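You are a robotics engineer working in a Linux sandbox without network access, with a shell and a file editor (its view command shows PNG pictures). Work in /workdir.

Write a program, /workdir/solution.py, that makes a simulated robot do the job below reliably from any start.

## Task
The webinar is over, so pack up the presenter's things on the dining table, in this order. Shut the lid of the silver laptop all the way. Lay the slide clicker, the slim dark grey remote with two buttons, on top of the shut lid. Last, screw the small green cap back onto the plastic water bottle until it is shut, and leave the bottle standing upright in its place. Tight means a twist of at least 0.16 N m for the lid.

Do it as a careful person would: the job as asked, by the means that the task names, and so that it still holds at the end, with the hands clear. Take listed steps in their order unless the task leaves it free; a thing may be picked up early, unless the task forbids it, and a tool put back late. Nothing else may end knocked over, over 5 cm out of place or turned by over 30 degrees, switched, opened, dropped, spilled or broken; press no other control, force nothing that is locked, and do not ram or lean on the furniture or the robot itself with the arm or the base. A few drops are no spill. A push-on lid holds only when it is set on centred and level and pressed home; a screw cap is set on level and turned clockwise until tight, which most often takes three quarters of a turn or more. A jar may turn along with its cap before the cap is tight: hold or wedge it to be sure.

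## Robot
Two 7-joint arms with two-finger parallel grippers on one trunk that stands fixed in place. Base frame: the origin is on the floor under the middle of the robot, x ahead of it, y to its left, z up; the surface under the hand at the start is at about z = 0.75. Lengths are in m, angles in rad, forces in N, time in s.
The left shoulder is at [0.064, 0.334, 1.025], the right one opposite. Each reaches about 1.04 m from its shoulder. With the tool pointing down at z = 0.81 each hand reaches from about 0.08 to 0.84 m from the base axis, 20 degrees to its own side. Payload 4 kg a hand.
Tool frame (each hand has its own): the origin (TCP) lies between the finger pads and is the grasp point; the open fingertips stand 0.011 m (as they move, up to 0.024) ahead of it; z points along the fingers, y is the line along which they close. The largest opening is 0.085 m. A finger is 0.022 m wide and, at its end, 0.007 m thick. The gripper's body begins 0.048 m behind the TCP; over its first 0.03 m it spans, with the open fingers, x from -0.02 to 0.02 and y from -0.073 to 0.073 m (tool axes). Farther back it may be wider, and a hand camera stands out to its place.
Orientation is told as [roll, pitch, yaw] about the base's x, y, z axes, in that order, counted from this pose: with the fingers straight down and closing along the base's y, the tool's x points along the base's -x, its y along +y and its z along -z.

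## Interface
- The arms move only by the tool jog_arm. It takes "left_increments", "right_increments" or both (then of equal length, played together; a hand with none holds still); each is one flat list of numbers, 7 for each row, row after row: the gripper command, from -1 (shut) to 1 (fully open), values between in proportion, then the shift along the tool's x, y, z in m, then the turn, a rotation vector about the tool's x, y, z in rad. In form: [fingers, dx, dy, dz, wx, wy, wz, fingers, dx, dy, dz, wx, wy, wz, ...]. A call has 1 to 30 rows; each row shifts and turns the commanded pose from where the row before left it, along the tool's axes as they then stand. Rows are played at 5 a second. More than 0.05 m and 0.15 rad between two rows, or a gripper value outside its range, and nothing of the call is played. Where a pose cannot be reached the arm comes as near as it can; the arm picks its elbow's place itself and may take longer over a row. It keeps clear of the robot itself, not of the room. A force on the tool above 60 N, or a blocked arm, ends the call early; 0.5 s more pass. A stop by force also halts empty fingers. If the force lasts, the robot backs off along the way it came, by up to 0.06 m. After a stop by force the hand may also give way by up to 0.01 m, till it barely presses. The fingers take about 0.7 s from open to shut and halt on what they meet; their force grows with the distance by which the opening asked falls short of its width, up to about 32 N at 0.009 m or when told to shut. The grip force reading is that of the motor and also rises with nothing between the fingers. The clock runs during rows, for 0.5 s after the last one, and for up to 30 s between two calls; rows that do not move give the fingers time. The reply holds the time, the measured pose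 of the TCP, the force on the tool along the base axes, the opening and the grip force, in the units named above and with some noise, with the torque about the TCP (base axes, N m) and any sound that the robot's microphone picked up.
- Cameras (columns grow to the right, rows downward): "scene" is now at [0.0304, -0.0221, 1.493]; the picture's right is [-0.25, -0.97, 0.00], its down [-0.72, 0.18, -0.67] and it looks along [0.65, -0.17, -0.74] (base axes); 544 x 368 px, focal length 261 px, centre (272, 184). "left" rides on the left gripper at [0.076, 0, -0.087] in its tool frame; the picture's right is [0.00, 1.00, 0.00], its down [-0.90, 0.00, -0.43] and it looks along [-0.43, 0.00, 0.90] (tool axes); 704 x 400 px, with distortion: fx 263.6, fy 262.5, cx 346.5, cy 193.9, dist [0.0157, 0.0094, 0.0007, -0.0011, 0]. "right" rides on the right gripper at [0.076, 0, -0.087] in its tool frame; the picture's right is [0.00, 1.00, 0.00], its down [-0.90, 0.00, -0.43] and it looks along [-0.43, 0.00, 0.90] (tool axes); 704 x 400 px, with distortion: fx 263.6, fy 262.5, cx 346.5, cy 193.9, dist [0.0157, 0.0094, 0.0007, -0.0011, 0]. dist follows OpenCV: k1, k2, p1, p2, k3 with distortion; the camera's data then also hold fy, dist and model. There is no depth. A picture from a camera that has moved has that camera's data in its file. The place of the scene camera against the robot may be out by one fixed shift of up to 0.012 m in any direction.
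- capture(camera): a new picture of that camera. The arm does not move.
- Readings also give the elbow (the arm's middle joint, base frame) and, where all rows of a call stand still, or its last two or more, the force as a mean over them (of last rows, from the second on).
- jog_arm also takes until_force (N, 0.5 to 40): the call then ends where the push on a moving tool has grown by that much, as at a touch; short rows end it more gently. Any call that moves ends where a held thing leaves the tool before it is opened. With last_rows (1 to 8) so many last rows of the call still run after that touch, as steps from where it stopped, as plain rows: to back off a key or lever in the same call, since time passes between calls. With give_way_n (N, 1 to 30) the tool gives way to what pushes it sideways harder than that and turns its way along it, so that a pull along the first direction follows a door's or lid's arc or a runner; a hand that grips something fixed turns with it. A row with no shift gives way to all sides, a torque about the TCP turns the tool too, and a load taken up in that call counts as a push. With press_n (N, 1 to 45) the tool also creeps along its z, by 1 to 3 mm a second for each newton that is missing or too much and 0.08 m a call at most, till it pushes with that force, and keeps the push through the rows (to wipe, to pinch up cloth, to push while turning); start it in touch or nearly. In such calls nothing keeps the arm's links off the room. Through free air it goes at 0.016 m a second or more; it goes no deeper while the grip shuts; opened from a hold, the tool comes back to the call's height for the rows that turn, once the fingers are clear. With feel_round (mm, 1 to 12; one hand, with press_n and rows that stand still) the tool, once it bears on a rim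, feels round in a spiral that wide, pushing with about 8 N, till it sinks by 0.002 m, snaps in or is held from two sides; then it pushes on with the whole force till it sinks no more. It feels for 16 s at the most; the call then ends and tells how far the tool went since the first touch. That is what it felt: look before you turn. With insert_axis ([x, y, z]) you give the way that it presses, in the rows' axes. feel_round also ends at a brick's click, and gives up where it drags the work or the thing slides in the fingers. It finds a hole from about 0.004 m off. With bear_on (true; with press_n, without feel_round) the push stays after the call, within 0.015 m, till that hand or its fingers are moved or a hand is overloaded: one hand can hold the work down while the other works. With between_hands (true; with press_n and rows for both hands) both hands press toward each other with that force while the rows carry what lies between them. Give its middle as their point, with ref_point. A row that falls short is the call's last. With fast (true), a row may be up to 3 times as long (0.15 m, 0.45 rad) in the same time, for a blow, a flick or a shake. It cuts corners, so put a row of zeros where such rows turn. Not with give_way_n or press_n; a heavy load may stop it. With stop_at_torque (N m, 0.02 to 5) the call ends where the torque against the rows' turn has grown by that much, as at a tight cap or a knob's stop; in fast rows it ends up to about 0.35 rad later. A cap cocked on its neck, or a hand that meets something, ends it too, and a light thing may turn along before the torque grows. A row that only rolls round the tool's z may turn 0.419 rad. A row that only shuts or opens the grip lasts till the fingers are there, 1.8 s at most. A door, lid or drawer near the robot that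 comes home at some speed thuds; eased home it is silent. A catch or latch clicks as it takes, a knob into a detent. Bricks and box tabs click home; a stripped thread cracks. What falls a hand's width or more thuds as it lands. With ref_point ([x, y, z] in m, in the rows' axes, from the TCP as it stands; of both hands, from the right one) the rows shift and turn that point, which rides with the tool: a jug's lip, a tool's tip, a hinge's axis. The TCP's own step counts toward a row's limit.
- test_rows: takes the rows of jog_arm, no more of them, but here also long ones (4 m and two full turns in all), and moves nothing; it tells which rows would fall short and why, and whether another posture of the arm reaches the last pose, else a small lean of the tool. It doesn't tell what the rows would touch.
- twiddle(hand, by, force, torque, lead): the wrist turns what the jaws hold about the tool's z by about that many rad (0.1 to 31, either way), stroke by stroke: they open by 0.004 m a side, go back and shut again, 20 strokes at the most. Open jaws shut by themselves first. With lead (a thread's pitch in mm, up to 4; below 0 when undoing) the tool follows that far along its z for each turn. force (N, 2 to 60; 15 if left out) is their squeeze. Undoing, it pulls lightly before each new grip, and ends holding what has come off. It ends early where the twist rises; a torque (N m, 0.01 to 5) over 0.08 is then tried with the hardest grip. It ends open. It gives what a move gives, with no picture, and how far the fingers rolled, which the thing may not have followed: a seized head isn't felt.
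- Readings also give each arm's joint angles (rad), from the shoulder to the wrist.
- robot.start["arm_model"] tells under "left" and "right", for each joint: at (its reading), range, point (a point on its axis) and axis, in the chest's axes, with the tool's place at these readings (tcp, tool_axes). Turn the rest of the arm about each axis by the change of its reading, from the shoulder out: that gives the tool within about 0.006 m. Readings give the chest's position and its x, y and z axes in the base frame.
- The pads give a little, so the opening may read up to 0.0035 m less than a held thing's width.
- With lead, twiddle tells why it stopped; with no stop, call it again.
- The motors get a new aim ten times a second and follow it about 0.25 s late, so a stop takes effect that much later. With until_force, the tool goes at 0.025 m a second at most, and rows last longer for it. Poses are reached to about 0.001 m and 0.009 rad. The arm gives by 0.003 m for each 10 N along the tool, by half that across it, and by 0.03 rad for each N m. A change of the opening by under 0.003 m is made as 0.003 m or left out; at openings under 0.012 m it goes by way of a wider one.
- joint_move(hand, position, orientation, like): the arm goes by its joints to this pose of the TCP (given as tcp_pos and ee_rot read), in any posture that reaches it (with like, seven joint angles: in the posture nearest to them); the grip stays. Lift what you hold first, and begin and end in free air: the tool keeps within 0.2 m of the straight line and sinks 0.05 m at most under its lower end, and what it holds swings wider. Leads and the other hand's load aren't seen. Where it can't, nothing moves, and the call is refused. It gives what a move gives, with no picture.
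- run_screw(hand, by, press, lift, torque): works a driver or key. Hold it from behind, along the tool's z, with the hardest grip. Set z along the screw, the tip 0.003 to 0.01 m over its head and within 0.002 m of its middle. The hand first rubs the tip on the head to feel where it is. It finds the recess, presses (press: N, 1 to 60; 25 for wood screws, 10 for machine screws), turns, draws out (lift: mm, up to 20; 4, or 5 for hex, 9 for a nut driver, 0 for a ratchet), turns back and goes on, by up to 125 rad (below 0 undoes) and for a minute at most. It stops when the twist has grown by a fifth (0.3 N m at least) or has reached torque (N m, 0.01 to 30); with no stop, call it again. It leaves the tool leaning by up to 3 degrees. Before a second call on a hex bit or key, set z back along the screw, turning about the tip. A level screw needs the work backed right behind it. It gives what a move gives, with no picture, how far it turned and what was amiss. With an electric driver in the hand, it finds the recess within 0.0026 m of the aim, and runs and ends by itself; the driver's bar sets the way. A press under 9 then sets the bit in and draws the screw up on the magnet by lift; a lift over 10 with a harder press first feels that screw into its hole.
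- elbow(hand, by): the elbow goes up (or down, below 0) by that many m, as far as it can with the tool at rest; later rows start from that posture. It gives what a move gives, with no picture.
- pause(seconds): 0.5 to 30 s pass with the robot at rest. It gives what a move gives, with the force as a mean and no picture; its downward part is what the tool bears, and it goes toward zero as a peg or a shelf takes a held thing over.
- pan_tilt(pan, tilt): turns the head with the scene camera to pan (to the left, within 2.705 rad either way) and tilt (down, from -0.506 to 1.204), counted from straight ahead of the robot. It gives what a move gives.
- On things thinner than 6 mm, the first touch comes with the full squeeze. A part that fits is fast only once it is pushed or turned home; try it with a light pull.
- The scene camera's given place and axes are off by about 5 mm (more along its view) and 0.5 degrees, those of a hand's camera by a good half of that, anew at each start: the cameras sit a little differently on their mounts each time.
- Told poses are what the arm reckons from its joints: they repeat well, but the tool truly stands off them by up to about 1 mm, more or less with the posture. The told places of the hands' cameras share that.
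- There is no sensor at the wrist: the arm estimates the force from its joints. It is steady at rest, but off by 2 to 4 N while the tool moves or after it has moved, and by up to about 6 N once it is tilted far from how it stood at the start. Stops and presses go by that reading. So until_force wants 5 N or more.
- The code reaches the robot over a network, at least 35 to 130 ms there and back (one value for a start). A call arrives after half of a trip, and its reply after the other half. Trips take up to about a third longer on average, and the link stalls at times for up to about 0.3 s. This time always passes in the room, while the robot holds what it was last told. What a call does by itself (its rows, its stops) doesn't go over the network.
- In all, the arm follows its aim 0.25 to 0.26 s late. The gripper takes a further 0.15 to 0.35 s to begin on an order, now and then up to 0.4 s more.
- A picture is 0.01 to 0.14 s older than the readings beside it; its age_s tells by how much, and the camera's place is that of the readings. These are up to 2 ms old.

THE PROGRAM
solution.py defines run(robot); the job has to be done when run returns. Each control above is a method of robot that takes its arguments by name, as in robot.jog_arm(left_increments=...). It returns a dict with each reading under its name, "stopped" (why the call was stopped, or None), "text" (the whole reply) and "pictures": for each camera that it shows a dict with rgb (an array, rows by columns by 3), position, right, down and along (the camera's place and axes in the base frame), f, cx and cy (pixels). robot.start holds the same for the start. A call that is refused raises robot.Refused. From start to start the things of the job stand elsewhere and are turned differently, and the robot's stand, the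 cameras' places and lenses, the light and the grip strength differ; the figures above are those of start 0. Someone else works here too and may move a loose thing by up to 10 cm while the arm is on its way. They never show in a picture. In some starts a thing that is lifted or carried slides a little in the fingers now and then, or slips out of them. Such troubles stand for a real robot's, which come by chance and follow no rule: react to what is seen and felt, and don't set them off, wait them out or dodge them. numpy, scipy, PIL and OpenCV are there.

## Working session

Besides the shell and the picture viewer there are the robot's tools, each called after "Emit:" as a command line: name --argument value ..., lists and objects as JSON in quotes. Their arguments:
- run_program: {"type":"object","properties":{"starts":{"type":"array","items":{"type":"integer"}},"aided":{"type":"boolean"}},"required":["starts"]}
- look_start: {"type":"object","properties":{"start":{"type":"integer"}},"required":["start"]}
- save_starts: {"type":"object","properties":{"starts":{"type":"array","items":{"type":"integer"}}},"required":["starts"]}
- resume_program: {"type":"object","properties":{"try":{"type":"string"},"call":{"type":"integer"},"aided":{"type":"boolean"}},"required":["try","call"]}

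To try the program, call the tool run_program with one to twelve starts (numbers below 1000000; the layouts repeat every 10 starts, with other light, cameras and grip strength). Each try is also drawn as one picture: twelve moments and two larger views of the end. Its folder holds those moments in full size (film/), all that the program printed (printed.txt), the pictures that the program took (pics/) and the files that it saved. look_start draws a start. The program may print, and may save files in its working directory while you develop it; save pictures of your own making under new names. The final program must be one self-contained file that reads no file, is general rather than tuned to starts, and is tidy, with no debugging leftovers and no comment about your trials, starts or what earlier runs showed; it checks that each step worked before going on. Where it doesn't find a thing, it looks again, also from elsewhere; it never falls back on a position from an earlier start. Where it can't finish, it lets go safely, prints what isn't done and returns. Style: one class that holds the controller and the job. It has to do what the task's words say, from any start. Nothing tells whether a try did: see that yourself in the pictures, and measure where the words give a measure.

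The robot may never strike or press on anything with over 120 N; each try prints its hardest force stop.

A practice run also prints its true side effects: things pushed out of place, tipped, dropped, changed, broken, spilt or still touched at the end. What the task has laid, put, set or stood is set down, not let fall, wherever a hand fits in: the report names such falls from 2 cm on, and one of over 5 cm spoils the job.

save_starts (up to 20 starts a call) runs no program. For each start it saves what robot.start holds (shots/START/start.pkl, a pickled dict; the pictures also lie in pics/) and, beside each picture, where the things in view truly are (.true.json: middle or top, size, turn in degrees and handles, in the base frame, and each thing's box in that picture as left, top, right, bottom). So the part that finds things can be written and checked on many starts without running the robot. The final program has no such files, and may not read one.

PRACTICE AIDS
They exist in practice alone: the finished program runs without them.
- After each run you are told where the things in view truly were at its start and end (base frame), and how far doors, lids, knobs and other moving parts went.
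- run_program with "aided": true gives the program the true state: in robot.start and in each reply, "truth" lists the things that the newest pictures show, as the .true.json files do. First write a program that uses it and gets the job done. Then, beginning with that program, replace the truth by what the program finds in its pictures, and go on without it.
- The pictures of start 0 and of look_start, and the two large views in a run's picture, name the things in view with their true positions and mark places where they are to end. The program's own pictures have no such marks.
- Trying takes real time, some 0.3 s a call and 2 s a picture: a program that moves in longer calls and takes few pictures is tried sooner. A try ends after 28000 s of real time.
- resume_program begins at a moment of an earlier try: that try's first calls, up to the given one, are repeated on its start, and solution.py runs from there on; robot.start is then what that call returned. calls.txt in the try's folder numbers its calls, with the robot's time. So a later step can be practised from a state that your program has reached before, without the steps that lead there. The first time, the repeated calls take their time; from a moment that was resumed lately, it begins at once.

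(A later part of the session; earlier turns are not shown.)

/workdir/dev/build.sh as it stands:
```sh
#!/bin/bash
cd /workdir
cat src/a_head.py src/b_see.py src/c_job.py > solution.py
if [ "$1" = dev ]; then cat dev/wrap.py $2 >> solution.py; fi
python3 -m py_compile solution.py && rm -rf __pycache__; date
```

```bash
cd /workdir && sed -n 360,710p src/c_job.py
```

```text
        depth = tip_depth(self.asked_gap[hand], tilt)
        touched = self.touch_down(hand, expected + depth - 0.008)
        if touched is None or touched - depth > expected + 0.006:
            return False
        surface = touched - depth
        self.to_height(hand, surface + tip_depth(WIDTH[name], tilt) + 0.003)
        self.grasp(hand, name)
        tcp, axes, _ = self.tool(hand)
        self.grip_height = tcp[2] - surface
        centre = at_height(place, surface + self.height(name) / 2) - tcp
        lengthwise = (0.0, -0.037, 0.037) if name == "clicker" else (0.0,)
        self.load = np.array([(*(centre + u * flat(self.pose(hand)[3])) @ axes * (1, 0, 1), 0.018) for u in lengthwise])
        return True

    def put(self, hand, place):
        """Lower what is held till it rests on the surface at a place, and let go of it."""
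        name = self.held[hand]
        rest = self.surface(place) + self.grip_height
        touched = self.touch_down(hand, rest - 0.01)
        if touched is not None and touched > rest + 0.004:
            touched = self.touch_down(hand, rest - 0.01, force=12.0)
        if touched is None:
            raise RuntimeError(f"the {name} met nothing to lie on")
        self.release(hand, name)
        tcp, axes, _ = self.tool(hand)
        self.where[name] = np.array([*(tcp + axes @ self.load[0, :3])[:2], self.pose(hand)[3]])[:len(self.where[name])]

    def set_down(self, hand, place, yaw):
        """Carry what is held low over the table to a place, at the tilt it was taken with, and put it there."""
        low = max(self.table + 0.046, self.surface(place) + 0.023, self.surface(self.pose(hand)) + 0.033) + self.grip_height
        if self.tool(hand)[0][2] < low:
            self.to_height(hand, low, step=0.012)
        self.travel(hand, make_pose(at_height(place, low), yaw, tilt_of(self.pose(hand)) * flat(yaw)[:2]))
        self.put(hand, place)

    def free_place(self, hand, tilts=(), swivels=(1.6, 2.0, 2.4, 3.1, 3.9, 4.3, 4.7)):
        """The nearest place on the bare table with reach and room for both hands, and a yaw that suits these tilts."""
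        now = self.pose(hand)
        others = {"bottle", "cap", "clicker", "laptop"} - {self.held[hand]}
        balls = hand_balls(MAX_GAP)
        options = []
        for x, y in product(self.near_side + np.arange(0, 0.16, 0.03), np.arange(-0.34, -0.03, 0.03)):
            spot = np.array([x, y, self.table])
            if self.over_laptop(spot, -0.09) or not all(in_reach(h, make_pose(spot + 0.14 * UP, 0)) for h in SHOULDER):
                continue
            all_round = self.clearance([grip_pose(spot, yaw, 0.0, MAX_GAP) for yaw in np.arange(0, 6.2, 0.8)], balls, others)
            for yaw in heading(hand, spot) + np.array(swivels):
                poses = [grip_pose(spot, yaw, tilt, MAX_GAP) for tilt in (tilt_of(now), *tilts)]
                if all(in_reach(hand, pose) and in_reach(hand, raised(pose, 0.05)) for pose in poses):
                    room = min(0.04, *all_round, *self.clearance(poses, balls, others))
                    options.append((room - 0.02 * apart(spot, now) - 0.001 * abs(yaw - now[3]), spot, yaw))
        merit, spot, yaw = max(options, key=lambda option: option[0], default=(-1.0, None, None))
        if merit < 0.0:
            raise RuntimeError("there is no free place on the table")
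        return spot, yaw

    def rise(self, hand):
        self.to_height(hand, self.tool(hand)[0][2] + 0.1)

    def fetch(self, hand, name):
        """Get a thing into this hand, upright. Where reach or room is short, either hand first moves it to a free place."""
        for _ in range(3):
            if self.pick(hand, name, upright=True):
                return
            mover = next((h for h in (hand, OTHER[hand]) if self.pick(h, name, upright=False)), None)
            if mover is not None:
                self.set_down(mover, *self.free_place(mover))
                self.rise(mover)
                continue
            if name == "clicker":
                self.drag_clicker()
            del self.where[name]
        raise RuntimeError(f"neither hand can get at the {name}")

    # ------------------------------------------------------------ the clicker

    def drag_clicker(self):
        """Draw the clicker away from the laptop's edge, with the shut fingertips on the end that has no buttons."""
        place = self.where["clicker"]
        tail = at_height(place, self.table + CLICKER_HEIGHT + tips_ahead(0.0)) - 0.035 * flat(place[2])
        across = flat(place[2] + np.pi / 2)
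        away = make_pose(0.04 * across * np.sign(across[:2] @ (place - self.where["laptop"])[:2]), 0.0)
        gap = WIDTH["clicker"] + FINGER_PLAY
        for hand, turn in product(SHOULDER, (0, np.pi)):
            swivel = (place[2] + turn - heading(hand, tail)) % (2 * np.pi)
            start = swivelled(hand, tail, swivel)
            room = self.clearance([start, start + away], hand_balls(gap), ["bottle"]).min()
            if room < 0.005 or not 0.6 < swivel < 5.7 or not in_reach(hand, raised(start, 0.08)):
                continue
            self.stand_aside(OTHER[hand])
            self.asked_gap[hand] = gap
            self.travel(hand, raised(start, 0.08))
            moved = self.look_again(hand, "clicker")
            if moved is not None and moved < 0.008:
                self.fingers(hand, 0.0)
                self.follow(hand, [raised(start, 0.02)], step=0.02)
                if self.touch_down(hand, start[2] - 0.008) is not None:
                    self.follow(hand, [self.pose(hand) + away], step=0.004, press_n=6.0)
                self.rise(hand)
                self.fingers(hand, gap)
            return

    def lay_clicker(self):
        """Carry the clicker low and end first over the hinge, and lay it as near the lid's middle as the arm reaches."""
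        self.fetch("left", "clicker")
        laptop = self.where["laptop"]
        place = at_height(laptop, self.table + 0.17)
        while not in_reach("left", make_pose(place, 0)) and self.over_laptop(place, 0.06):
            place -= 0.005 * flat(heading("left", laptop))
        swivel = np.clip(self.pose("left")[3] - heading("left", self.pose("left")), 2.15, 4.15)
        yaw = heading("left", place) + swivel
        self.set_down("left", place, yaw + wrap(laptop[2] + np.pi / 2 - yaw, np.pi))
        self.rise("left")
        if self.look_again("left", "clicker") is None or not self.over_laptop(self.where["clicker"], 0.04):
            raise RuntimeError("the clicker does not lie on the lid")

    # ------------------------------------------------------------ the bottle

    def cap_centre(self):
        return self.tool("right")[0] - (self.grip_height - CAP_HEIGHT / 2) * UP

    def turn_cap(self):
        """Take the held cap to a free place and roll it on by quarter turns, setting it down after each, till it lies flat."""
        self.set_down("right", *self.free_place("right", QUARTER_TURN, (1.6, 2.0, 2.4, 3.9, 4.3, 4.7)))
        yaw = self.pose("right")[3]
        for _ in range(2):
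            spot = at_height(self.where["cap"], self.table)
            before, after = (grip_pose(spot, yaw, tilt, WIDTH["cap"]) for tilt in QUARTER_TURN)
            self.follow("right", [raised(self.pose("right"), 0.008), raised(before, 0.01)])
            if not self.take("right", "cap"):
                raise RuntimeError("the fingers did not get round the cap")
            self.follow("right", [raised(before, 0.018), raised(after, 0.018)])
            self.grip_height = after[2] - self.table + 0.003
            self.put("right", spot)
            if self.look_again("right", "cap") is None or len(self.where["cap"]) == 2:
                break
        self.rise("right")

    def take_cap(self):
        """Pick the cap up, open side down and centred on the wrist's axis by gripping it from two sides in turn."""
        for _ in range(4):
            self.fetch("right", "cap")
            if len(self.where["cap"]) == 3:
                self.turn_cap()
                continue
            self.release("right", "cap")
            self.follow("right", [self.pose("right") - make_pose((0, 0, 0), np.pi / 2)], turn=0.14)
            self.grasp("right", "cap")
            self.load[0, :2] = 0.0
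            view, centre = self.look("right"), self.cap_centre()
            place, score = match_cap(view, centre[2] - CAP_HEIGHT / 2, around(centre, 0.012))
            if score < 0.5 or len(place) == 3:
                raise RuntimeError("the cap is not to be seen level in the fingers")
            if cap_hollowness(view, at_height(place, centre[2] + CAP_HEIGHT / 2)) < 0.33:
                self.cap_in_grip = cap_edges(view, centre)
                self.to_height("right", self.tool("right")[0][2] + 0.04, step=0.012)
                return
            self.turn_cap()
        raise RuntimeError("the cap will not lie with its open side down")

    def see_neck(self, reach):
        """The neck's place as the right camera sees it from over the bottle, or None."""
        view = self.look("right")
        if abs(cap_edges(view, self.cap_centre()) - self.cap_in_grip).min() > 2:
            raise RuntimeError("the cap has slid in the fingers")
        return self.spot("neck", [view], around(self.where["bottle"], reach))

    def hover_pose(self, swivel):
        """Over the neck, but a little back, so that the cap does not hide it from the camera."""
        z = self.table + BOTTLE_HEIGHT + self.grip_height + 0.028
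        pose = swivelled("right", at_height(self.where["bottle"], z), swivel)
        return pose + make_pose(0.01 * flat(pose[3]), 0)

    def hover_over_neck(self):
        """Bring the cap over the neck and give the camera's error there, from two opposite views."""
        for _ in range(3):
            necks = []
            for swivel in (5.7 - np.pi, 5.7):
                hover = self.hover_pose(swivel)
                if not in_reach("right", hover):
                    raise RuntimeError("the bottle's neck is out of reach")
                self.travel("right", hover)
                neck = self.see_neck(0.025)
                if neck is None:
                    break
                necks.append(neck)
            if len(necks) == 2 and apart(*necks) < 0.016:
                self.where["bottle"] = (necks[0] + necks[1]) / 2
                return (necks[1] - necks[0]) / 2
            self.where["bottle"] = self.search("bottle", ("right", "left"))
        raise RuntimeError("the bottle's neck is not to be seen")

    def hold_bottle(self, camera_error):
        """Take the bottle from the side with the left hand while the right camera keeps an eye on it."""
        bottle = at_height(self.where["bottle"], self.table + 0.09)
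        for turn in (0.0, -0.3, 0.3, -0.6, 0.6):
            way = heading("left", bottle) + turn
            grip = make_pose(bottle, way + np.pi, flat(way)[:2] * (np.pi / 2 - 0.2))
            back = make_pose(-tool_axes(grip[3], grip[4:])[:, 2], 0)
            if in_reach("left", grip) and in_reach("left", grip + 0.15 * back):
                break
        else:
            return
        self.asked_gap["left"] = MAX_GAP
        self.follow("left", [raised(grip + 0.15 * back, 0.07), grip + 0.15 * back])
        for distance in (0.065, 0.0):
            self.follow("left", [grip + distance * back], step=0.015)
            neck = self.see_neck(0.012)
            if neck is None or apart(neck - camera_error, bottle) > 0.004:
                raise RuntimeError("the bottle has moved")
        self.grasp("left", "bottle")

    def seat_cap(self, camera_error):
        """Set the cap level over the neck, down to where the thread begins."""
        on_rim = self.table + BOTTLE_HEIGHT + self.grip_height
        neck = self.see_neck(0.012)
        if neck is None:
            raise RuntimeError("the bottle's neck is not to be seen")
        self.where["bottle"] = neck - camera_error
        ready = make_pose(at_height(self.where["bottle"], on_rim + 0.005), self.pose("right")[3])
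        for _ in range(3):
            self.follow("right", [ready], step=0.01)
            if apart(self.pose("right"), ready) < 0.0005:
                break
        if self.touch_down("right", on_rim - 0.014, step=0.0015) is None:
            raise RuntimeError("the cap did not meet the neck")
        for search in ({}, {"feel_round": 5.0}):
            if self.tool("right")[0][2] > on_rim - 0.004:
                self.play("right", [np.zeros(6)] * 8, press_n=8.0, **search)
        if self.tool("right")[0][2] > on_rim - 0.004:
            raise RuntimeError("the cap did not go over the neck")

    def twist(self):
        return self.now["right_wrist_torque"][2]

    def screw_cap(self):
        """Turn the cap clockwise, gripping anew where the wrist runs out, till it has run down and is tight."""
        seated = self.tool("right")[0][2]
        free_running = []
        turned = 0.0
        while turned < 16:
            before = self.pose("right")
            left = before[3] - heading("right", before) - 0.45
            if left < 0.15:
                self.release("right", "cap")
                self.follow("right", [before + make_pose((0, 0, 0), 3.0)], turn=0.14)
                self.grasp("right", "cap")
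                continue
            step, count = (0.15, 8) if turned < 3.3 else (0.06, 12)
            stopped = self.play("right", [(0, 0, 0, 0, 0, step)] * min(count, int(left / step)), press_n=6.0, stop_at_torque=0.3)
            turned += max(before[3] - self.pose("right")[3], 0.05)
            if not stopped and turned < 4:
                free_running.append(self.twist())
                continue
            zero = np.median(free_running) if free_running else 0.0
            for _ in range(6 if stopped else 0):
                self.play("right", [(0, 0, 0, 0, 0, 0.05)])
                turned += 0.05
                if self.twist() - zero > TIGHT_TWIST:
                    break
            if self.twist() - zero > TIGHT_TWIST:
                if seated - self.tool("right")[0][2] > 0.0015 and turned > 2.5:
                    print(f"The cap is tight after {turned / (2 * np.pi):.2f} turns, at {self.twist() - zero:.2f} N m.")
                    self.cap_tight = True
                    return
                self.play("right", [(0, 0, 0, 0, 0, -0.1)] * int(turned / 0.1), press_n=3.0)
                raise RuntimeError("the cap jammed before it had run down")
        raise RuntimeError("the cap does not get tight")

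    def leave_bottle(self):
        """Open the left hand, draw it straight back if it is by the bottle, and take it away."""
        pose = self.pose("left")
        if tilt_of(pose) < -1.0:
            self.release("left", "bottle")
            distance = max(0.15 - apart(pose, self.where["bottle"]), 0.0)
            pose = pose - make_pose(distance * self.tool("left")[1][:, 2], 0)
            self.follow("left", [pose], step=0.015)
            self.follow("left", [raised(pose, 0.07), swivelled("left", ASIDE["left"][:3], np.pi)])
        self.stand_aside("left")

    def close_bottle(self):
        if not self.cap_tight:
            self.take_cap()
            camera_error = self.hover_over_neck()
            self.hold_bottle(camera_error)
            self.seat_cap(camera_error)
            self.screw_cap()
        self.release("right", "cap")
        self.to_height("right", self.table + BOTTLE_HEIGHT + 0.08)
        self.leave_bottle()
        bottle = self.where["bottle"]
        cap, score = match_cap(self.look("right"), self.table + BOTTLE_HEIGHT - 0.0095, around(bottle, 0.05))
        if score < 0.6 or apart(cap, bottle) > 0.02:
            raise RuntimeError("the capped bottle is not to be seen standing in its place")

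    # ------------------------------------------------------------ the whole job

    def let_go(self):
        """Lift the hands off the bottle, and set down on the bare table what they hold."""
        pose = self.pose("right")
        if "bottle" in self.where and apart(pose, self.where["bottle"]) < 0.03:
            if self.cap_tight:
                self.release("right", "cap")
            self.to_height("right", self.table + BOTTLE_HEIGHT + 0.06, step=0.008)
        if tilt_of(self.pose("left")) < -1.0:
            self.leave_bottle()
        for hand, name in self.held.items():
            if name:
                self.set_down(hand, *self.free_place(hand))
            if self.tool(hand)[0][2] < self.table + 0.12:
                self.rise(hand)

    def attempt(self, step, tries):
        for _ in range(tries):
            try:
                step()
                return True
            except (RuntimeError, self.robot.Refused) as trouble:
                print(f"Trouble: {trouble}.")
            for _ in range(2):
                try:
                    self.let_go()
                    break
                except (RuntimeError, self.robot.Refused) as trouble:
                    print(f"Trouble in letting go: {trouble}.")
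        return False

    def run(self):
        steps = [("finding the things", self.survey, 2),
                 ("shutting the laptop", self.shut_laptop, 3),
                 ("laying the clicker on the lid", self.lay_clicker, 12),
                 ("screwing the cap onto the bottle", self.close_bottle, 12)]
        for index, (_, step, tries) in enumerate(steps):
            if not self.attempt(step, tries):
                print("Not done: " + "; ".join(what for what, _, _ in steps[index:]) + ".")
                break
        else:
            print("The laptop is shut, the clicker lies on it and the bottle is closed.")
        for hand in SHOULDER:
            self.attempt(lambda: self.stand_aside(hand), 2)


def run(robot):
    Packer(robot).run()
```

```bash
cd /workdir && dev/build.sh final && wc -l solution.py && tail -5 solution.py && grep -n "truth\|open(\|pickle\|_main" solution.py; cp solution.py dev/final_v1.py
```

```text
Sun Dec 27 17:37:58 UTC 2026
1089 solution.py
            self.attempt(lambda: self.stand_aside(hand), 2)


def run(robot):
    Packer(robot).run()
```

Emit:
run_program --starts '[30,31,32,33,34,35,36,37,38,39]'

```text
start 30: the program ran to its end; ended at 232 s after 109 calls; force stops 0; side effects: none; picture: runs/029_start30/film.png
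truly, at the start (base frame, m): laptop lid middle [0.595, -0.029, 0.872], turned to 101.5 degrees (shut 0.0, open 105.0); slide clicker middle [0.333, -0.296, 0.759], turned -71.0 degrees; laptop middle [0.667, 0.099, 0.759], turned 151.0 degrees; water bottle middle [0.626, -0.427, 0.856], turned -165.0 degrees; clicker back button middle [0.335, -0.302, 0.768], slid to -0.0 (shut 0.0, open 0.002); clicker next button middle [0.343, -0.324, 0.768], slid to -0.0 (shut 0.0, open 0.002); lid middle [0.4, -0.2, 0.756], turned 0.0 degrees; left mouse button middle [0.345, 0.109, 0.771], slid to -0.0 (shut 0.0, open 0.001); mouse wheel middle [0.332, 0.118, 0.772], turned to 0.0 degrees (shut 0.0, open 360.0); right mouse button middle [0.319, 0.126, 0.771], slid to -0.0 (shut 0.0, open 0.001); computer mouse middle [0.346, 0.139, 0.768], turned 146.0 degrees; mouse pad middle [0.374, 0.152, 0.762], turned 0.0 degrees
truly, at the end (base frame, m): laptop lid middle [0.665, 0.093, 0.77], turned to -0.0 degrees (shut 0.0, open 105.0); slide clicker middle [0.668, 0.092, 0.782], turned 60.0 degrees; laptop middle [0.668, 0.099, 0.758], turned 151.0 degrees; water bottle middle [0.629, -0.426, 0.856], turned -164.0 degrees; lid middle [0.629, -0.426, 0.96], turned -139.0 degrees; mouse pad middle [0.374, 0.152, 0.762], turned 0.0 degrees; computer mouse middle [0.346, 0.139, 0.768], turned 146.0 degrees
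truly, parts that move: laptop lid turns from 0 (shut) to 105 (open) degrees: 101.5 at the start, -0 to 101.5 on the way, -0 at the end; clicker back button slides from 0 (shut) to 2 (open) mm: -0 at the start, -0 to -0 on the way, -0 at the end; clicker next button slides from 0 (shut) to 2 (open) mm: -0 at the start, -0 to -0 on the way, -0 at the end; left mouse button slides from 0 (shut) to 1 (open) mm: -0 at the start, -0 to -0 on the way, -0 at the end; mouse wheel turns from 0 (shut) to 360 (open) degrees: 0 at the start, 0 to 0 on the way, 0 at the end; right mouse button slides from 0 (shut) to 1 (open) mm: -0 at the start, -0 to -0 on the way, -0 at the end; f10 key slides from 0 (shut) to 2 (open) mm: -0 at the start, -0 to -0 on the way, -0 at the end; quieter key slides from 0 (shut) to 2 (open) mm: -0 at the start, -0 to -0 on the way, -0 at the end
The cap is tight after 0.77 turns, at 0.42 N m.
The laptop is shut, the clicker lies on it and the bottle is closed.

start 31: the program ran to its end; ended at 180 s after 85 calls; force stops 0; side effects: none; picture: runs/029_start31/film.png
truly, at the start (base frame, m): laptop lid middle [0.695, 0.021, 0.872], turned to 101.5 degrees (shut 0.0, open 105.0); slide clicker middle [0.472, -0.219, 0.759], turned 168.0 degrees; laptop middle [0.767, 0.149, 0.759], turned 151.0 degrees; water bottle middle [0.625, -0.282, 0.856], turned -162.0 degrees; clicker next button middle [0.443, -0.213, 0.768], slid to -0.0 (shut 0.0, open 0.002); clicker back button middle [0.466, -0.218, 0.768], slid to -0.0 (shut 0.0, open 0.002); lid middle [0.5, -0.15, 0.756], turned 0.0 degrees; right mouse button middle [0.419, 0.176, 0.771], slid to -0.0 (shut 0.0, open 0.001); left mouse button middle [0.445, 0.159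, 0.771], slid to -0.0 (shut 0.0, open 0.001); computer mouse middle [0.446, 0.189, 0.768], turned 146.0 degrees
truly, at the end (base frame, m): laptop lid middle [0.765, 0.143, 0.77], turned to -0.0 degrees (shut 0.0, open 105.0); slide clicker middle [0.742, 0.174, 0.782], turned -118.0 degrees; laptop middle [0.768, 0.149, 0.758], turned 151.0 degrees; water bottle middle [0.625, -0.283, 0.856], turned -164.0 degrees; right mouse button middle [0.419, 0.176, 0.771], slid to -0.0 (shut 0.0, open 0.001); computer mouse middle [0.446, 0.189, 0.768], turned 146.0 degrees; mouse pad middle [0.474, 0.202, 0.762], turned 0.0 degrees; left mouse button middle [0.445, 0.159, 0.771], slid to -0.0 (shut 0.0, open 0.001)
truly, parts that move: laptop lid turns from 0 (shut) to 105 (open) degrees: 101.5 at the start, -0 to 101.5 on the way, -0 at the end; clicker next button slides from 0 (shut) to 2 (open) mm: -0 at the start, -0 to -0 on the way, -0 at the end; clicker back button slides from 0 (shut) to 2 (open) mm: -0 at the start, -0 to -0 on the way, -0 at the end; right mouse button slides from 0 (shut) to 1 (open) mm: -0 at the start, -0 to -0 on the way, -0 at the end; left mouse button slides from 0 (shut) to 1 (open) mm: -0 at the start, -0 to -0 on the way, -0 at the end; f10 key slides from 0 (shut) to 2 (open) mm: -0 at the start, -0 to -0 on the way, -0 at the end; quieter key slides from 0 (shut) to 2 (open) mm: -0 at the start, -0 to -0 on the way, -0 at the end; f9 key slides from 0 (shut) to 2 (open) mm: -0 at the start, -0 to -0 on the way, -0 at the end
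The cap is tight after 0.77 turns, at 0.38 N m.
The laptop is shut, the clicker lies on it and the bottle is closed.

start 32: the program ran to its end; ended at 189 s after 84 calls; force stops 0; side effects: none; picture: runs/029_start32/film.png
truly, at the start (base frame, m): laptop lid middle [0.645, 0.021, 0.872], turned to 101.5 degrees (shut 0.0, open 105.0); slide clicker middle [0.373, 0.01, 0.759], turned -48.0 degrees; laptop middle [0.717, 0.149, 0.759], turned 151.0 degrees; water bottle middle [0.504, -0.447, 0.856], turned -140.0 degrees; left mouse button middle [0.395, 0.159, 0.771], slid to -0.0 (shut 0.0, open 0.001); mouse wheel middle [0.382, 0.168, 0.772], turned to 0.0 degrees (shut 0.0, open 360.0); right mouse button middle [0.369, 0.176, 0.771], slid to -0.0 (shut 0.0, open 0.001); computer mouse middle [0.396, 0.189, 0.768], turned 146.0 degrees; mouse pad middle [0.424, 0.202, 0.762], turned 0.0 degrees; power key middle [0.56, 0.133, 0.765], slid to -0.0 (shut 0.0, open 0.002); delete key middle [0.573, 0.145, 0.765], slid to -0.0 (shut 0.0, open 0.002); clicker back button middle [0.377, 0.006, 0.768], slid to -0.0 (shut 0.0, open 0.002); louder key middle [0.578, 0.123, 0.765], slid to -0.0 (shut 0.0, open 0.002); lid middle [0.45, -0.15, 0.756], turned 0.0 degrees; backslash key middle [0.578, 0.165, 0.765], slid to -0.0 (shut 0.0, open 0.002); clicker next button middle [0.393, -0.012, 0.768], slid to -0.0 (shut 0.0, open 0.002)
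truly, at the end (base frame, m): laptop lid middle [0.715, 0.143, 0.77], turned to -0.0 degrees (shut 0.0, open 105.0); slide clicker middle [0.719, 0.151, 0.782], turned 61.0 degrees; laptop middle [0.718, 0.149, 0.758], turned 151.0 degrees; water bottle middle [0.504, -0.447, 0.856], turned -141.0 degrees; lid middle [0.504, -0.447, 0.96], turned -149.0 degrees; mouse pad middle [0.424, 0.202, 0.762], turned 0.0 degrees; computer mouse middle [0.396, 0.189, 0.768], turned 146.0 degrees; right mouse button middle [0.369, 0.176, 0.771], slid to -0.0 (shut 0.0, open 0.001); mouse wheel middle [0.382, 0.168, 0.772], turned to 0.0 degrees (shut 0.0, open 360.0); left mouse button middle [0.395, 0.159, 0.771], slid to -0.0 (shut 0.0, open 0.001)
truly, parts that move: laptop lid turns from 0 (shut) to 105 (open) degrees: 101.5 at the start, -0 to 101.5 on the way, -0 at the end; left mouse button slides from 0 (shut) to 1 (open) mm: -0 at the start, -0 to -0 on the way, -0 at the end; mouse wheel turns from 0 (shut) to 360 (open) degrees: 0 at the start, 0 to 0 on the way, 0 at the end; right mouse button slides from 0 (shut) to 1 (open) mm: -0 at the start, -0 to -0 on the way, -0 at the end; power key slides from 0 (shut) to 2 (open) mm: -0 at the start, -0 to -0 on the way, -0 at the end; delete key slides from 0 (shut) to 2 (open) mm: -0 at the start, -0 to -0 on the way, -0 at the end; clicker back button slides from 0 (shut) to 2 (open) mm: -0 at the start, -0 to -0 on the way, -0 at the end; louder key slides from 0 (shut) to 2 (open) mm: -0 at the start, -0 to -0 on the way, -0 at the end
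The cap is tight after 0.76 turns, at 0.67 N m.
The laptop is shut, the clicker lies on it and the bottle is closed.

start 33: the program ran to its end; ended at 194 s after 93 calls; force stops 0; side effects: none; picture: runs/029_start33/film.png
truly, at the start (base frame, m): laptop lid middle [0.645, 0.021, 0.872], turned to 101.5 degrees (shut 0.0, open 105.0); slide clicker middle [0.545, -0.113, 0.759], turned -72.0 degrees; laptop middle [0.717, 0.149, 0.759], turned 151.0 degrees; water bottle middle [0.658, -0.116, 0.856], turned 135.0 degrees; lid middle [0.45, -0.15, 0.756], turned 0.0 degrees; clicker next button middle [0.554, -0.141, 0.768], slid to -0.0 (shut 0.0, open 0.002); clicker back button middle [0.547, -0.119, 0.768], slid to -0.0 (shut 0.0, open 0.002); mouse wheel middle [0.382, 0.168, 0.772], turned to 0.0 degrees (shut 0.0, open 360.0); right mouse button middle [0.369, 0.176, 0.771], slid to -0.0 (shut 0.0, open 0.001); left mouse button middle [0.395, 0.159, 0.771], slid to -0.0 (shut 0.0, open 0.001); computer mouse middle [0.396, 0.189, 0.768], turned 146.0 degrees
truly, at the end (base frame, m): laptop lid middle [0.715, 0.143, 0.77], turned to -0.0 degrees (shut 0.0, open 105.0); slide clicker middle [0.705, 0.126, 0.782], turned -120.0 degrees; laptop middle [0.718, 0.149, 0.758], turned 151.0 degrees; water bottle middle [0.656, -0.114, 0.856], turned 127.0 degrees; mouse pad middle [0.424, 0.202, 0.762], turned 0.0 degrees; computer mouse middle [0.396, 0.189, 0.768], turned 146.0 degrees; right mouse button middle [0.369, 0.176, 0.771], slid to -0.0 (shut 0.0, open 0.001); mouse wheel middle [0.382, 0.168, 0.772], turned to 0.0 degrees (shut 0.0, open 360.0); left mouse button middle [0.395, 0.159, 0.771], slid to -0.0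 (shut 0.0, open 0.001)
truly, parts that move: laptop lid turns from 0 (shut) to 105 (open) degrees: 101.5 at the start, -0 to 101.5 on the way, -0 at the end; clicker next button slides from 0 (shut) to 2 (open) mm: -0 at the start, -0 to -0 on the way, -0 at the end; clicker back button slides from 0 (shut) to 2 (open) mm: -0 at the start, -0 to -0 on the way, -0 at the end; mouse wheel turns from 0 (shut) to 360 (open) degrees: 0 at the start, 0 to 0 on the way, 0 at the end; right mouse button slides from 0 (shut) to 1 (open) mm: -0 at the start, -0 to -0 on the way, -0 at the end; left mouse button slides from 0 (shut) to 1 (open) mm: -0 at the start, -0 to -0 on the way, -0 at the end; quieter key slides from 0 (shut) to 2 (open) mm: -0 at the start, -0 to -0 on the way, -0 at the end; f10 key slides from 0 (shut) to 2 (open) mm: -0 at the start, -0 to -0 on the way, -0 at the end
The cap is tight after 0.80 turns, at 0.57 N m.
The laptop is shut, the clicker lies on it and the bottle is closed.

start 34: the program ran to its end; ended at 189 s after 94 calls; force stops 0; side effects: none; picture: runs/029_start34/film.png
truly, at the start (base frame, m): laptop lid middle [0.645, 0.071, 0.872], turned to 101.5 degrees (shut 0.0, open 105.0); slide clicker middle [0.531, -0.075, 0.759], turned 46.0 degrees; laptop middle [0.717, 0.199, 0.759], turned 151.0 degrees; water bottle middle [0.668, -0.239, 0.856], turned 54.0 degrees; left mouse button middle [0.395, 0.209, 0.771], slid to -0.0 (shut 0.0, open 0.001); mouse wheel middle [0.382, 0.218, 0.772], turned to 0.0 degrees (shut 0.0, open 360.0); right mouse button middle [0.369, 0.226, 0.771], slid to -0.0 (shut 0.0, open 0.001); computer mouse middle [0.396, 0.239, 0.768], turned 146.0 degrees; lid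 middle [0.45, -0.1, 0.756], turned 0.0 degrees; mouse pad middle [0.424, 0.252, 0.762], turned 0.0 degrees; power key middle [0.56, 0.183, 0.765], slid to -0.0 (shut 0.0, open 0.002); delete key middle [0.573, 0.195, 0.765], slid to -0.0 (shut 0.0, open 0.002); louder key middle [0.578, 0.173, 0.765], slid to -0.0 (shut 0.0, open 0.002); backslash key middle [0.578, 0.215, 0.765], slid to -0.0 (shut 0.0, open 0.002); clicker back button middle [0.535, -0.071, 0.768], slid to -0.0 (shut 0.0, open 0.002); equals key middle [0.593, 0.184, 0.765], slid to -0.0 (shut 0.0, open 0.002)
truly, at the end (base frame, m): laptop lid middle [0.715, 0.193, 0.77], turned to -0.0 degrees (shut 0.0, open 105.0); slide clicker middle [0.714, 0.191, 0.782], turned 61.0 degrees; laptop middle [0.718, 0.199, 0.758], turned 151.0 degrees; water bottle middle [0.668, -0.239, 0.856], turned 54.0 degrees; computer mouse middle [0.396, 0.239, 0.768], turned 146.0 degrees; mouse pad middle [0.424, 0.252, 0.762], turned 0.0 degrees; right mouse button middle [0.369, 0.226, 0.771], slid to -0.0 (shut 0.0, open 0.001); left mouse button middle [0.395, 0.209, 0.771], slid to -0.0 (shut 0.0, open 0.001)
truly, parts that move: laptop lid turns from 0 (shut) to 105 (open) degrees: 101.5 at the start, -0 to 101.5 on the way, -0 at the end; left mouse button slides from 0 (shut) to 1 (open) mm: -0 at the start, -0 to -0 on the way, -0 at the end; mouse wheel turns from 0 (shut) to 360 (open) degrees: 0 at the start, 0 to 0 on the way, 0 at the end; right mouse button slides from 0 (shut) to 1 (open) mm: -0 at the start, -0 to -0 on the way, -0 at the end; power key slides from 0 (shut) to 2 (open) mm: -0 at the start, -0 to -0 on the way, -0 at the end; delete key slides from 0 (shut) to 2 (open) mm: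 -0 at the start, -0 to -0 on the way, -0 at the end; louder key slides from 0 (shut) to 2 (open) mm: -0 at the start, -0 to -0 on the way, -0 at the end; backslash key slides from 0 (shut) to 2 (open) mm: -0 at the start, -0 to -0 on the way, -0 at the end
The cap is tight after 0.76 turns, at 0.51 N m.
The laptop is shut, the clicker lies on it and the bottle is closed.

start 35: the program ran to its end; ended at 213 s after 100 calls; force stops 0; side effects: none; picture: runs/029_start35/film.png
truly, at the start (base frame, m): laptop lid middle [0.645, 0.071, 0.872], turned to 101.5 degrees (shut 0.0, open 105.0); slide clicker middle [0.464, -0.229, 0.759], turned -19.0 degrees; laptop middle [0.717, 0.199, 0.759], turned 151.0 degrees; water bottle middle [0.665, -0.183, 0.856], turned 46.0 degrees; clicker back button middle [0.47, -0.231, 0.768], slid to -0.0 (shut 0.0, open 0.002); clicker next button middle [0.492, -0.239, 0.768], slid to -0.0 (shut 0.0, open 0.002); lid middle [0.45, -0.1, 0.756], turned 0.0 degrees; mouse wheel middle [0.382, 0.218, 0.772], turned to 0.0 degrees (shut 0.0, open 360.0); right mouse button middle [0.369, 0.226, 0.771], slid to -0.0 (shut 0.0, open 0.001); left mouse button middle [0.395, 0.209, 0.771], slid to -0.0 (shut 0.0, open 0.001); computer mouse middle [0.396, 0.239, 0.768], turned 146.0 degrees
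truly, at the end (base frame, m): laptop lid middle [0.715, 0.193, 0.77], turned to -0.0 degrees (shut 0.0, open 105.0); slide clicker middle [0.7, 0.161, 0.782], turned 61.0 degrees; laptop middle [0.718, 0.199, 0.758], turned 151.0 degrees; water bottle middle [0.665, -0.182, 0.856], turned 34.0 degrees; computer mouse middle [0.396, 0.239, 0.768], turned 146.0 degrees; mouse pad middle [0.424, 0.252, 0.762], turned 0.0 degrees; right mouse button middle [0.369, 0.226, 0.771], slid to -0.0 (shut 0.0, open 0.001); mouse wheel middle [0.382, 0.218, 0.772], turned to 0.0 degrees (shut 0.0, open 360.0); left mouse button middle [0.395, 0.209, 0.771], slid to -0.0 (shut 0.0, open 0.001)
truly, parts that move: laptop lid turns from 0 (shut) to 105 (open) degrees: 101.5 at the start, -0 to 101.5 on the way, -0 at the end; clicker back button slides from 0 (shut) to 2 (open) mm: -0 at the start, -0 to -0 on the way, -0 at the end; clicker next button slides from 0 (shut) to 2 (open) mm: -0 at the start, -0 to -0 on the way, -0 at the end; mouse wheel turns from 0 (shut) to 360 (open) degrees: 0 at the start, 0 to 0 on the way, 0 at the end; right mouse button slides from 0 (shut) to 1 (open) mm: -0 at the start, -0 to -0 on the way, -0 at the end; left mouse button slides from 0 (shut) to 1 (open) mm: -0 at the start, -0 to -0 on the way, -0 at the end; power key slides from 0 (shut) to 2 (open) mm: -0 at the start, -0 to -0 on the way, -0 at the end; backslash key slides from 0 (shut) to 2 (open) mm: -0 at the start, -0 to -0 on the way, -0 at the end
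The cap is tight after 0.80 turns, at 0.51 N m.
The laptop is shut, the clicker lies on it and the bottle is closed.

start 36: the program ran to its end; ended at 186 s after 89 calls; force stops 0; side effects: none; picture: runs/029_start36/film.png
truly, at the start (base frame, m): laptop lid middle [0.645, 0.071, 0.872], turned to 101.5 degrees (shut 0.0, open 105.0); slide clicker middle [0.463, -0.203, 0.759], turned 15.0 degrees; laptop middle [0.717, 0.199, 0.759], turned 151.0 degrees; water bottle middle [0.621, -0.199, 0.856], turned -89.0 degrees; clicker back button middle [0.469, -0.201, 0.768], slid to -0.0 (shut 0.0, open 0.002); clicker next button middle [0.492, -0.195, 0.768], slid to -0.0 (shut 0.0, open 0.002); mouse wheel middle [0.382, 0.218, 0.772], turned to 0.0 degrees (shut 0.0, open 360.0); left mouse button middle [0.395, 0.209, 0.771], slid to -0.0 (shut 0.0, open 0.001); right mouse button middle [0.369, 0.226, 0.771], slid to -0.0 (shut 0.0, open 0.001); computer mouse middle [0.396, 0.239, 0.768], turned 146.0 degrees; lid middle [0.45, -0.1, 0.756], turned 0.0 degrees; mouse pad middle [0.424, 0.252, 0.762], turned 0.0 degrees
truly, at the end (base frame, m): laptop lid middle [0.715, 0.193, 0.77], turned to -0.0 degrees (shut 0.0, open 105.0); slide clicker middle [0.717, 0.192, 0.782], turned 61.0 degrees; laptop middle [0.718, 0.199, 0.758], turned 151.0 degrees; water bottle middle [0.621, -0.199, 0.856], turned -89.0 degrees; computer mouse middle [0.396, 0.239, 0.768], turned 146.0 degrees; mouse pad middle [0.424, 0.252, 0.762], turned 0.0 degrees; right mouse button middle [0.369, 0.226, 0.771], slid to -0.0 (shut 0.0, open 0.001); left mouse button middle [0.395, 0.209, 0.771], slid to -0.0 (shut 0.0, open 0.001)
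truly, parts that move: laptop lid turns from 0 (shut) to 105 (open) degrees: 101.5 at the start, -0 to 101.5 on the way, -0 at the end; clicker back button slides from 0 (shut) to 2 (open) mm: -0 at the start, -0 to -0 on the way, -0 at the end; clicker next button slides from 0 (shut) to 2 (open) mm: -0 at the start, -0 to -0 on the way, -0 at the end; mouse wheel turns from 0 (shut) to 360 (open) degrees: 0 at the start, 0 to 0 on the way, 0 at the end; left mouse button slides from 0 (shut) to 1 (open) mm: -0 at the start, -0 to -0 on the way, -0 at the end; right mouse button slides from 0 (shut) to 1 (open) mm: -0 at the start, -0 to -0 on the way, -0 at the end; power key slides from 0 (shut) to 2 (open) mm: -0 at the start, -0 to -0 on the way, -0 at the end; backslash key slides from 0 (shut) to 2 (open) mm: -0 at the start, -0 to -0 on the way, -0 at the end
The cap is tight after 0.76 turns, at 0.78 N m.
The laptop is shut, the clicker lies on it and the bottle is closed.

start 37: the program ran to its end; ended at 264 s after 129 calls; force stops 0; side effects: none; picture: runs/029_start37/film.png
truly, at the start (base frame, m): laptop lid middle [0.645, 0.071, 0.872], turned to 101.5 degrees (shut 0.0, open 105.0); slide clicker middle [0.403, -0.171, 0.759], turned -153.0 degrees; laptop middle [0.717, 0.199, 0.759], turned 151.0 degrees; water bottle middle [0.494, -0.364, 0.856], turned -93.0 degrees; clicker back button middle [0.398, -0.174, 0.768], slid to -0.0 (shut 0.0, open 0.002); clicker next button middle [0.376, -0.184, 0.768], slid to -0.0 (shut 0.0, open 0.002); lid middle [0.45, -0.1, 0.756], turned 0.0 degrees; mouse wheel middle [0.382, 0.218, 0.772], turned to 0.0 degrees (shut 0.0, open 360.0); right mouse button middle [0.369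, 0.226, 0.771], slid to -0.0 (shut 0.0, open 0.001); left mouse button middle [0.395, 0.209, 0.771], slid to -0.0 (shut 0.0, open 0.001); computer mouse middle [0.396, 0.239, 0.768], turned 146.0 degrees
truly, at the end (base frame, m): laptop lid middle [0.715, 0.193, 0.77], turned to -0.0 degrees (shut 0.0, open 105.0); slide clicker middle [0.714, 0.192, 0.782], turned -119.0 degrees; laptop middle [0.718, 0.199, 0.758], turned 151.0 degrees; water bottle middle [0.491, -0.365, 0.856], turned -103.0 degrees; lid middle [0.491, -0.365, 0.96], turned -59.0 degrees; computer mouse middle [0.396, 0.239, 0.768], turned 146.0 degrees; right mouse button middle [0.369, 0.226, 0.771], slid to -0.0 (shut 0.0, open 0.001); mouse pad middle [0.424, 0.252, 0.762], turned 0.0 degrees; left mouse button middle [0.395, 0.209, 0.771], slid to -0.0 (shut 0.0, open 0.001)
truly, parts that move: laptop lid turns from 0 (shut) to 105 (open) degrees: 101.5 at the start, -0 to 101.5 on the way, -0 at the end; clicker back button slides from 0 (shut) to 2 (open) mm: -0 at the start, -0 to -0 on the way, -0 at the end; clicker next button slides from 0 (shut) to 2 (open) mm: -0 at the start, -0 to -0 on the way, -0 at the end; mouse wheel turns from 0 (shut) to 360 (open) degrees: 0 at the start, 0 to 0 on the way, 0 at the end; right mouse button slides from 0 (shut) to 1 (open) mm: -0 at the start, -0 to -0 on the way, -0 at the end; left mouse button slides from 0 (shut) to 1 (open) mm: -0 at the start, -0 to -0 on the way, -0 at the end; power key slides from 0 (shut) to 2 (open) mm: -0 at the start, -0 to -0 on the way, -0 at the end; backslash key slides from 0 (shut) to 2 (open) mm: -0 at the start, -0 to -0 on the way, -0 at the end
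Trouble: the cap did not meet the neck.
The cap is tight after 0.78 turns, at 0.46 N m.
The laptop is shut, the clicker lies on it and the bottle is closed.

start 38: the program ran to its end; ended at 179 s after 87 calls; force stops 0; side effects: none; picture: runs/029_start38/film.png
truly, at the start (base frame, m): laptop lid middle [0.645, 0.021, 0.872], turned to 101.5 degrees (shut 0.0, open 105.0); slide clicker middle [0.425, -0.039, 0.759], turned -72.0 degrees; laptop middle [0.717, 0.149, 0.759], turned 151.0 degrees; water bottle middle [0.625, -0.315, 0.856], turned 27.0 degrees; mouse wheel middle [0.382, 0.168, 0.772], turned to 0.0 degrees (shut 0.0, open 360.0); left mouse button middle [0.395, 0.159, 0.771], slid to -0.0 (shut 0.0, open 0.001); right mouse button middle [0.369, 0.176, 0.771], slid to -0.0 (shut 0.0, open 0.001); computer mouse middle [0.396, 0.189, 0.768], turned 146.0 degrees; mouse pad middle [0.424, 0.202, 0.762], turned 0.0 degrees; lid middle [0.45, -0.15, 0.756], turned 0.0 degrees; clicker next button middle [0.434, -0.068, 0.768], slid to -0.0 (shut 0.0, open 0.002); clicker back button middle [0.427, -0.045, 0.768], slid to -0.0 (shut 0.0, open 0.002); power key middle [0.56, 0.133, 0.765], slid to -0.0 (shut 0.0, open 0.002); delete key middle [0.573, 0.145, 0.765], slid to -0.0 (shut 0.0, open 0.002); backslash key middle [0.578, 0.165, 0.765], slid to -0.0 (shut 0.0, open 0.002); louder key middle [0.578, 0.123, 0.765], slid to -0.0 (shut 0.0, open 0.002)
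truly, at the end (base frame, m): laptop lid middle [0.715, 0.143, 0.77], turned to -0.0 degrees (shut 0.0, open 105.0); slide clicker middle [0.716, 0.143, 0.782], turned -119.0 degrees; laptop middle [0.718, 0.149, 0.758], turned 151.0 degrees; water bottle middle [0.625, -0.315, 0.856], turned 27.0 degrees; mouse pad middle [0.424, 0.202, 0.762], turned 0.0 degrees; computer mouse middle [0.396, 0.189, 0.768], turned 146.0 degrees; right mouse button middle [0.369, 0.176, 0.771], slid to -0.0 (shut 0.0, open 0.001); left mouse button middle [0.395, 0.159, 0.771], slid to -0.0 (shut 0.0, open 0.001)
truly, parts that move: laptop lid turns from 0 (shut) to 105 (open) degrees: 101.5 at the start, -0 to 101.5 on the way, -0 at the end; mouse wheel turns from 0 (shut) to 360 (open) degrees: 0 at the start, 0 to 0 on the way, 0 at the end; left mouse button slides from 0 (shut) to 1 (open) mm: -0 at the start, -0 to -0 on the way, -0 at the end; right mouse button slides from 0 (shut) to 1 (open) mm: -0 at the start, -0 to -0 on the way, -0 at the end; clicker next button slides from 0 (shut) to 2 (open) mm: -0 at the start, -0 to -0 on the way, -0 at the end; clicker back button slides from 0 (shut) to 2 (open) mm: -0 at the start, -0 to -0 on the way, -0 at the end; power key slides from 0 (shut) to 2 (open) mm: -0 at the start, -0 to -0 on the way, -0 at the end; delete key slides from 0 (shut) to 2 (open) mm: -0 at the start, -0 to -0 on the way, -0 at the end
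The cap is tight after 0.76 turns, at 0.43 N m.
The laptop is shut, the clicker lies on it and the bottle is closed.

start 39: the program ran to its end; ended at 193 s after 88 calls; force stops 0; side effects: none; picture: runs/029_start39/film.png
truly, at the start (base frame, m): laptop lid middle [0.695, 0.021, 0.872], turned to 101.5 degrees (shut 0.0, open 105.0); slide clicker middle [0.464, -0.257, 0.759], turned -60.0 degrees; laptop middle [0.767, 0.149, 0.759], turned 151.0 degrees; water bottle middle [0.468, -0.389, 0.856], turned 163.0 degrees; left mouse button middle [0.445, 0.159, 0.771], slid to -0.0 (shut 0.0, open 0.001); right mouse button middle [0.419, 0.176, 0.771], slid to -0.0 (shut 0.0, open 0.001); computer mouse middle [0.446, 0.189, 0.768], turned 146.0 degrees; mouse pad middle [0.474, 0.202, 0.762], turned 0.0 degrees; power key middle [0.61, 0.133, 0.765], slid to -0.0 (shut 0.0, open 0.002); delete key middle [0.623, 0.145, 0.765], slid to -0.0 (shut 0.0, open 0.002); backslash key middle [0.628, 0.165, 0.765], slid to -0.0 (shut 0.0, open 0.002); louder key middle [0.628, 0.123, 0.765], slid to -0.0 (shut 0.0, open 0.002); enter key middle [0.643, 0.178, 0.765], slid to -0.0 (shut 0.0, open 0.002); right bracket key middle [0.644, 0.155, 0.765], slid to -0.0 (shut 0.0, open 0.002); equals key middle [0.643, 0.134, 0.765], slid to -0.0 (shut 0.0, open 0.002); quieter key middle [0.645, 0.113, 0.765], slid to -0.0 (shut 0.0, open 0.002)
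truly, at the end (base frame, m): laptop lid middle [0.765, 0.143, 0.77], turned to -0.0 degrees (shut 0.0, open 105.0); slide clicker middle [0.736, 0.16, 0.782], turned 62.0 degrees; laptop middle [0.768, 0.149, 0.758], turned 151.0 degrees; water bottle middle [0.469, -0.389, 0.856], turned 163.0 degrees; lid middle [0.469, -0.389, 0.96], turned -140.0 degrees; right mouse button middle [0.419, 0.176, 0.771], slid to -0.0 (shut 0.0, open 0.001); computer mouse middle [0.446, 0.189, 0.768], turned 146.0 degrees; mouse pad middle [0.474, 0.202, 0.762], turned 0.0 degrees; mouse wheel middle [0.432, 0.168, 0.772], turned to 0.0 degrees (shut 0.0, open 360.0); left mouse button middle [0.445, 0.159, 0.771], slid to -0.0 (shut 0.0, open 0.001)
truly, parts that move: laptop lid turns from 0 (shut) to 105 (open) degrees: 101.5 at the start, -0 to 101.5 on the way, -0 at the end; left mouse button slides from 0 (shut) to 1 (open) mm: -0 at the start, -0 to -0 on the way, -0 at the end; right mouse button slides from 0 (shut) to 1 (open) mm: -0 at the start, -0 to -0 on the way, -0 at the end; power key slides from 0 (shut) to 2 (open) mm: -0 at the start, -0 to -0 on the way, -0 at the end; delete key slides from 0 (shut) to 2 (open) mm: -0 at the start, -0 to -0 on the way, -0 at the end; backslash key slides from 0 (shut) to 2 (open) mm: -0 at the start, -0 to -0 on the way, -0 at the end; louder key slides from 0 (shut) to 2 (open) mm: -0 at the start, -0 to -0 on the way, -0 at the end; enter key slides from 0 (shut) to 2 (open) mm: -0 at the start, -0 to -0 on the way, -0 at the end
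The cap is tight after 0.78 turns, at 0.43 N m.
The laptop is shut, the clicker lies on it and the bottle is closed.
```

```bash
cd /workdir && ls runs/029_start37 runs/029_start37/pics runs/029_start37/film && sed -n 60,100p runs/029_start37/calls.txt | cut -c1-220
python3 - <<'E'
import cv2,glob,numpy as np
ims=[]
for s in range(30,40):
    im=cv2.imread(f'/workdir/runs/029_start{s}/film.png')
    a=im[600:1000,0:640].copy(); cv2.putText(a,str(s),(5,25),0,0.9,(0,255,255),2); ims.append(a)
ims+= [np.zeros_like(ims[0])]*2
cv2.imwrite('/workdir/v/a.png',np.vstack([np.hstack(ims[i:i+3]) for i in range(0,12,3)]))
E
```

```text
runs/029_start37:
calls.txt
film
film.png
pics
printed.txt
solution.py

runs/029_start37/film:
00_0s.png
01_30s.png
02_42s.png
03_64s.png
04_84s.png
05_103s.png
06_116s.png
07_140s.png
08_165s.png
09_203s.png
10_227s.png
11_264s.png

runs/029_start37/pics:
000_left.json
000_left.png
000_right.json
000_right.png
000_scene.json
000_scene.png
004_right.json
004_right.png
009_left.json
009_left.png
020_left.json
020_left.png
025_left.json
025_left.png
029_left.json
029_left.png
044_left.json
044_left.png
050_right.json
050_right.png
053_right.json
053_right.png
065_right.json
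065_right.png
070_right.json
070_right.png
074_right.json
074_right.png
079_right.json
079_right.png
082_right.json
082_right.png
086_right.json
086_right.png
102_right.json
102_right.png
106_right.json
106_right.png
116_right.json
116_right.png
120_right.json
120_right.png
124_right.json
124_right.png
128_right.json
128_right.png
132_right.json
132_right.png
135_right.json
135_right.png
156_right.json
156_right.png
60 134.7 s pause
61 134.8 s capture
62 136.7 s jog_arm
63 137.8 s pause
64 137.8 s capture
65 139.9 s jog_arm
66 140.9 s pause
67 141.0 s capture
68 142.4 s jog_arm
69 145.6 s jog_arm
70 147.4 s jog_arm
71 148.5 s jog_arm
72 151.1 s jog_arm
73 156.6 s jog_arm
74 160.5 s jog_arm
75 165.5 s jog_arm
76 166.7 s jog_arm
77 168.2 s jog_arm
78 169.1 s jog_arm
79 170.1 s pause
80 170.2 s capture
81 173.4 s jog_arm
82 174.5 s pause
83 174.6 s capture
84 177.2 s jog_arm
85 180.6 s jog_arm
86 181.3 s jog_arm
87 182.5 s jog_arm
88 183.7 s jog_arm
89 186.7 s jog_arm
90 188.1 s jog_arm
91 189.1 s pause
92 189.2 s capture
93 191.7 s jog_arm
94 195.2 s jog_arm
95 196.3 s pause
96 196.4 s capture
97 203.3 s jog_arm
98 204.4 s pause
99 204.4 s capture
100 210.6 s jog_arm
```

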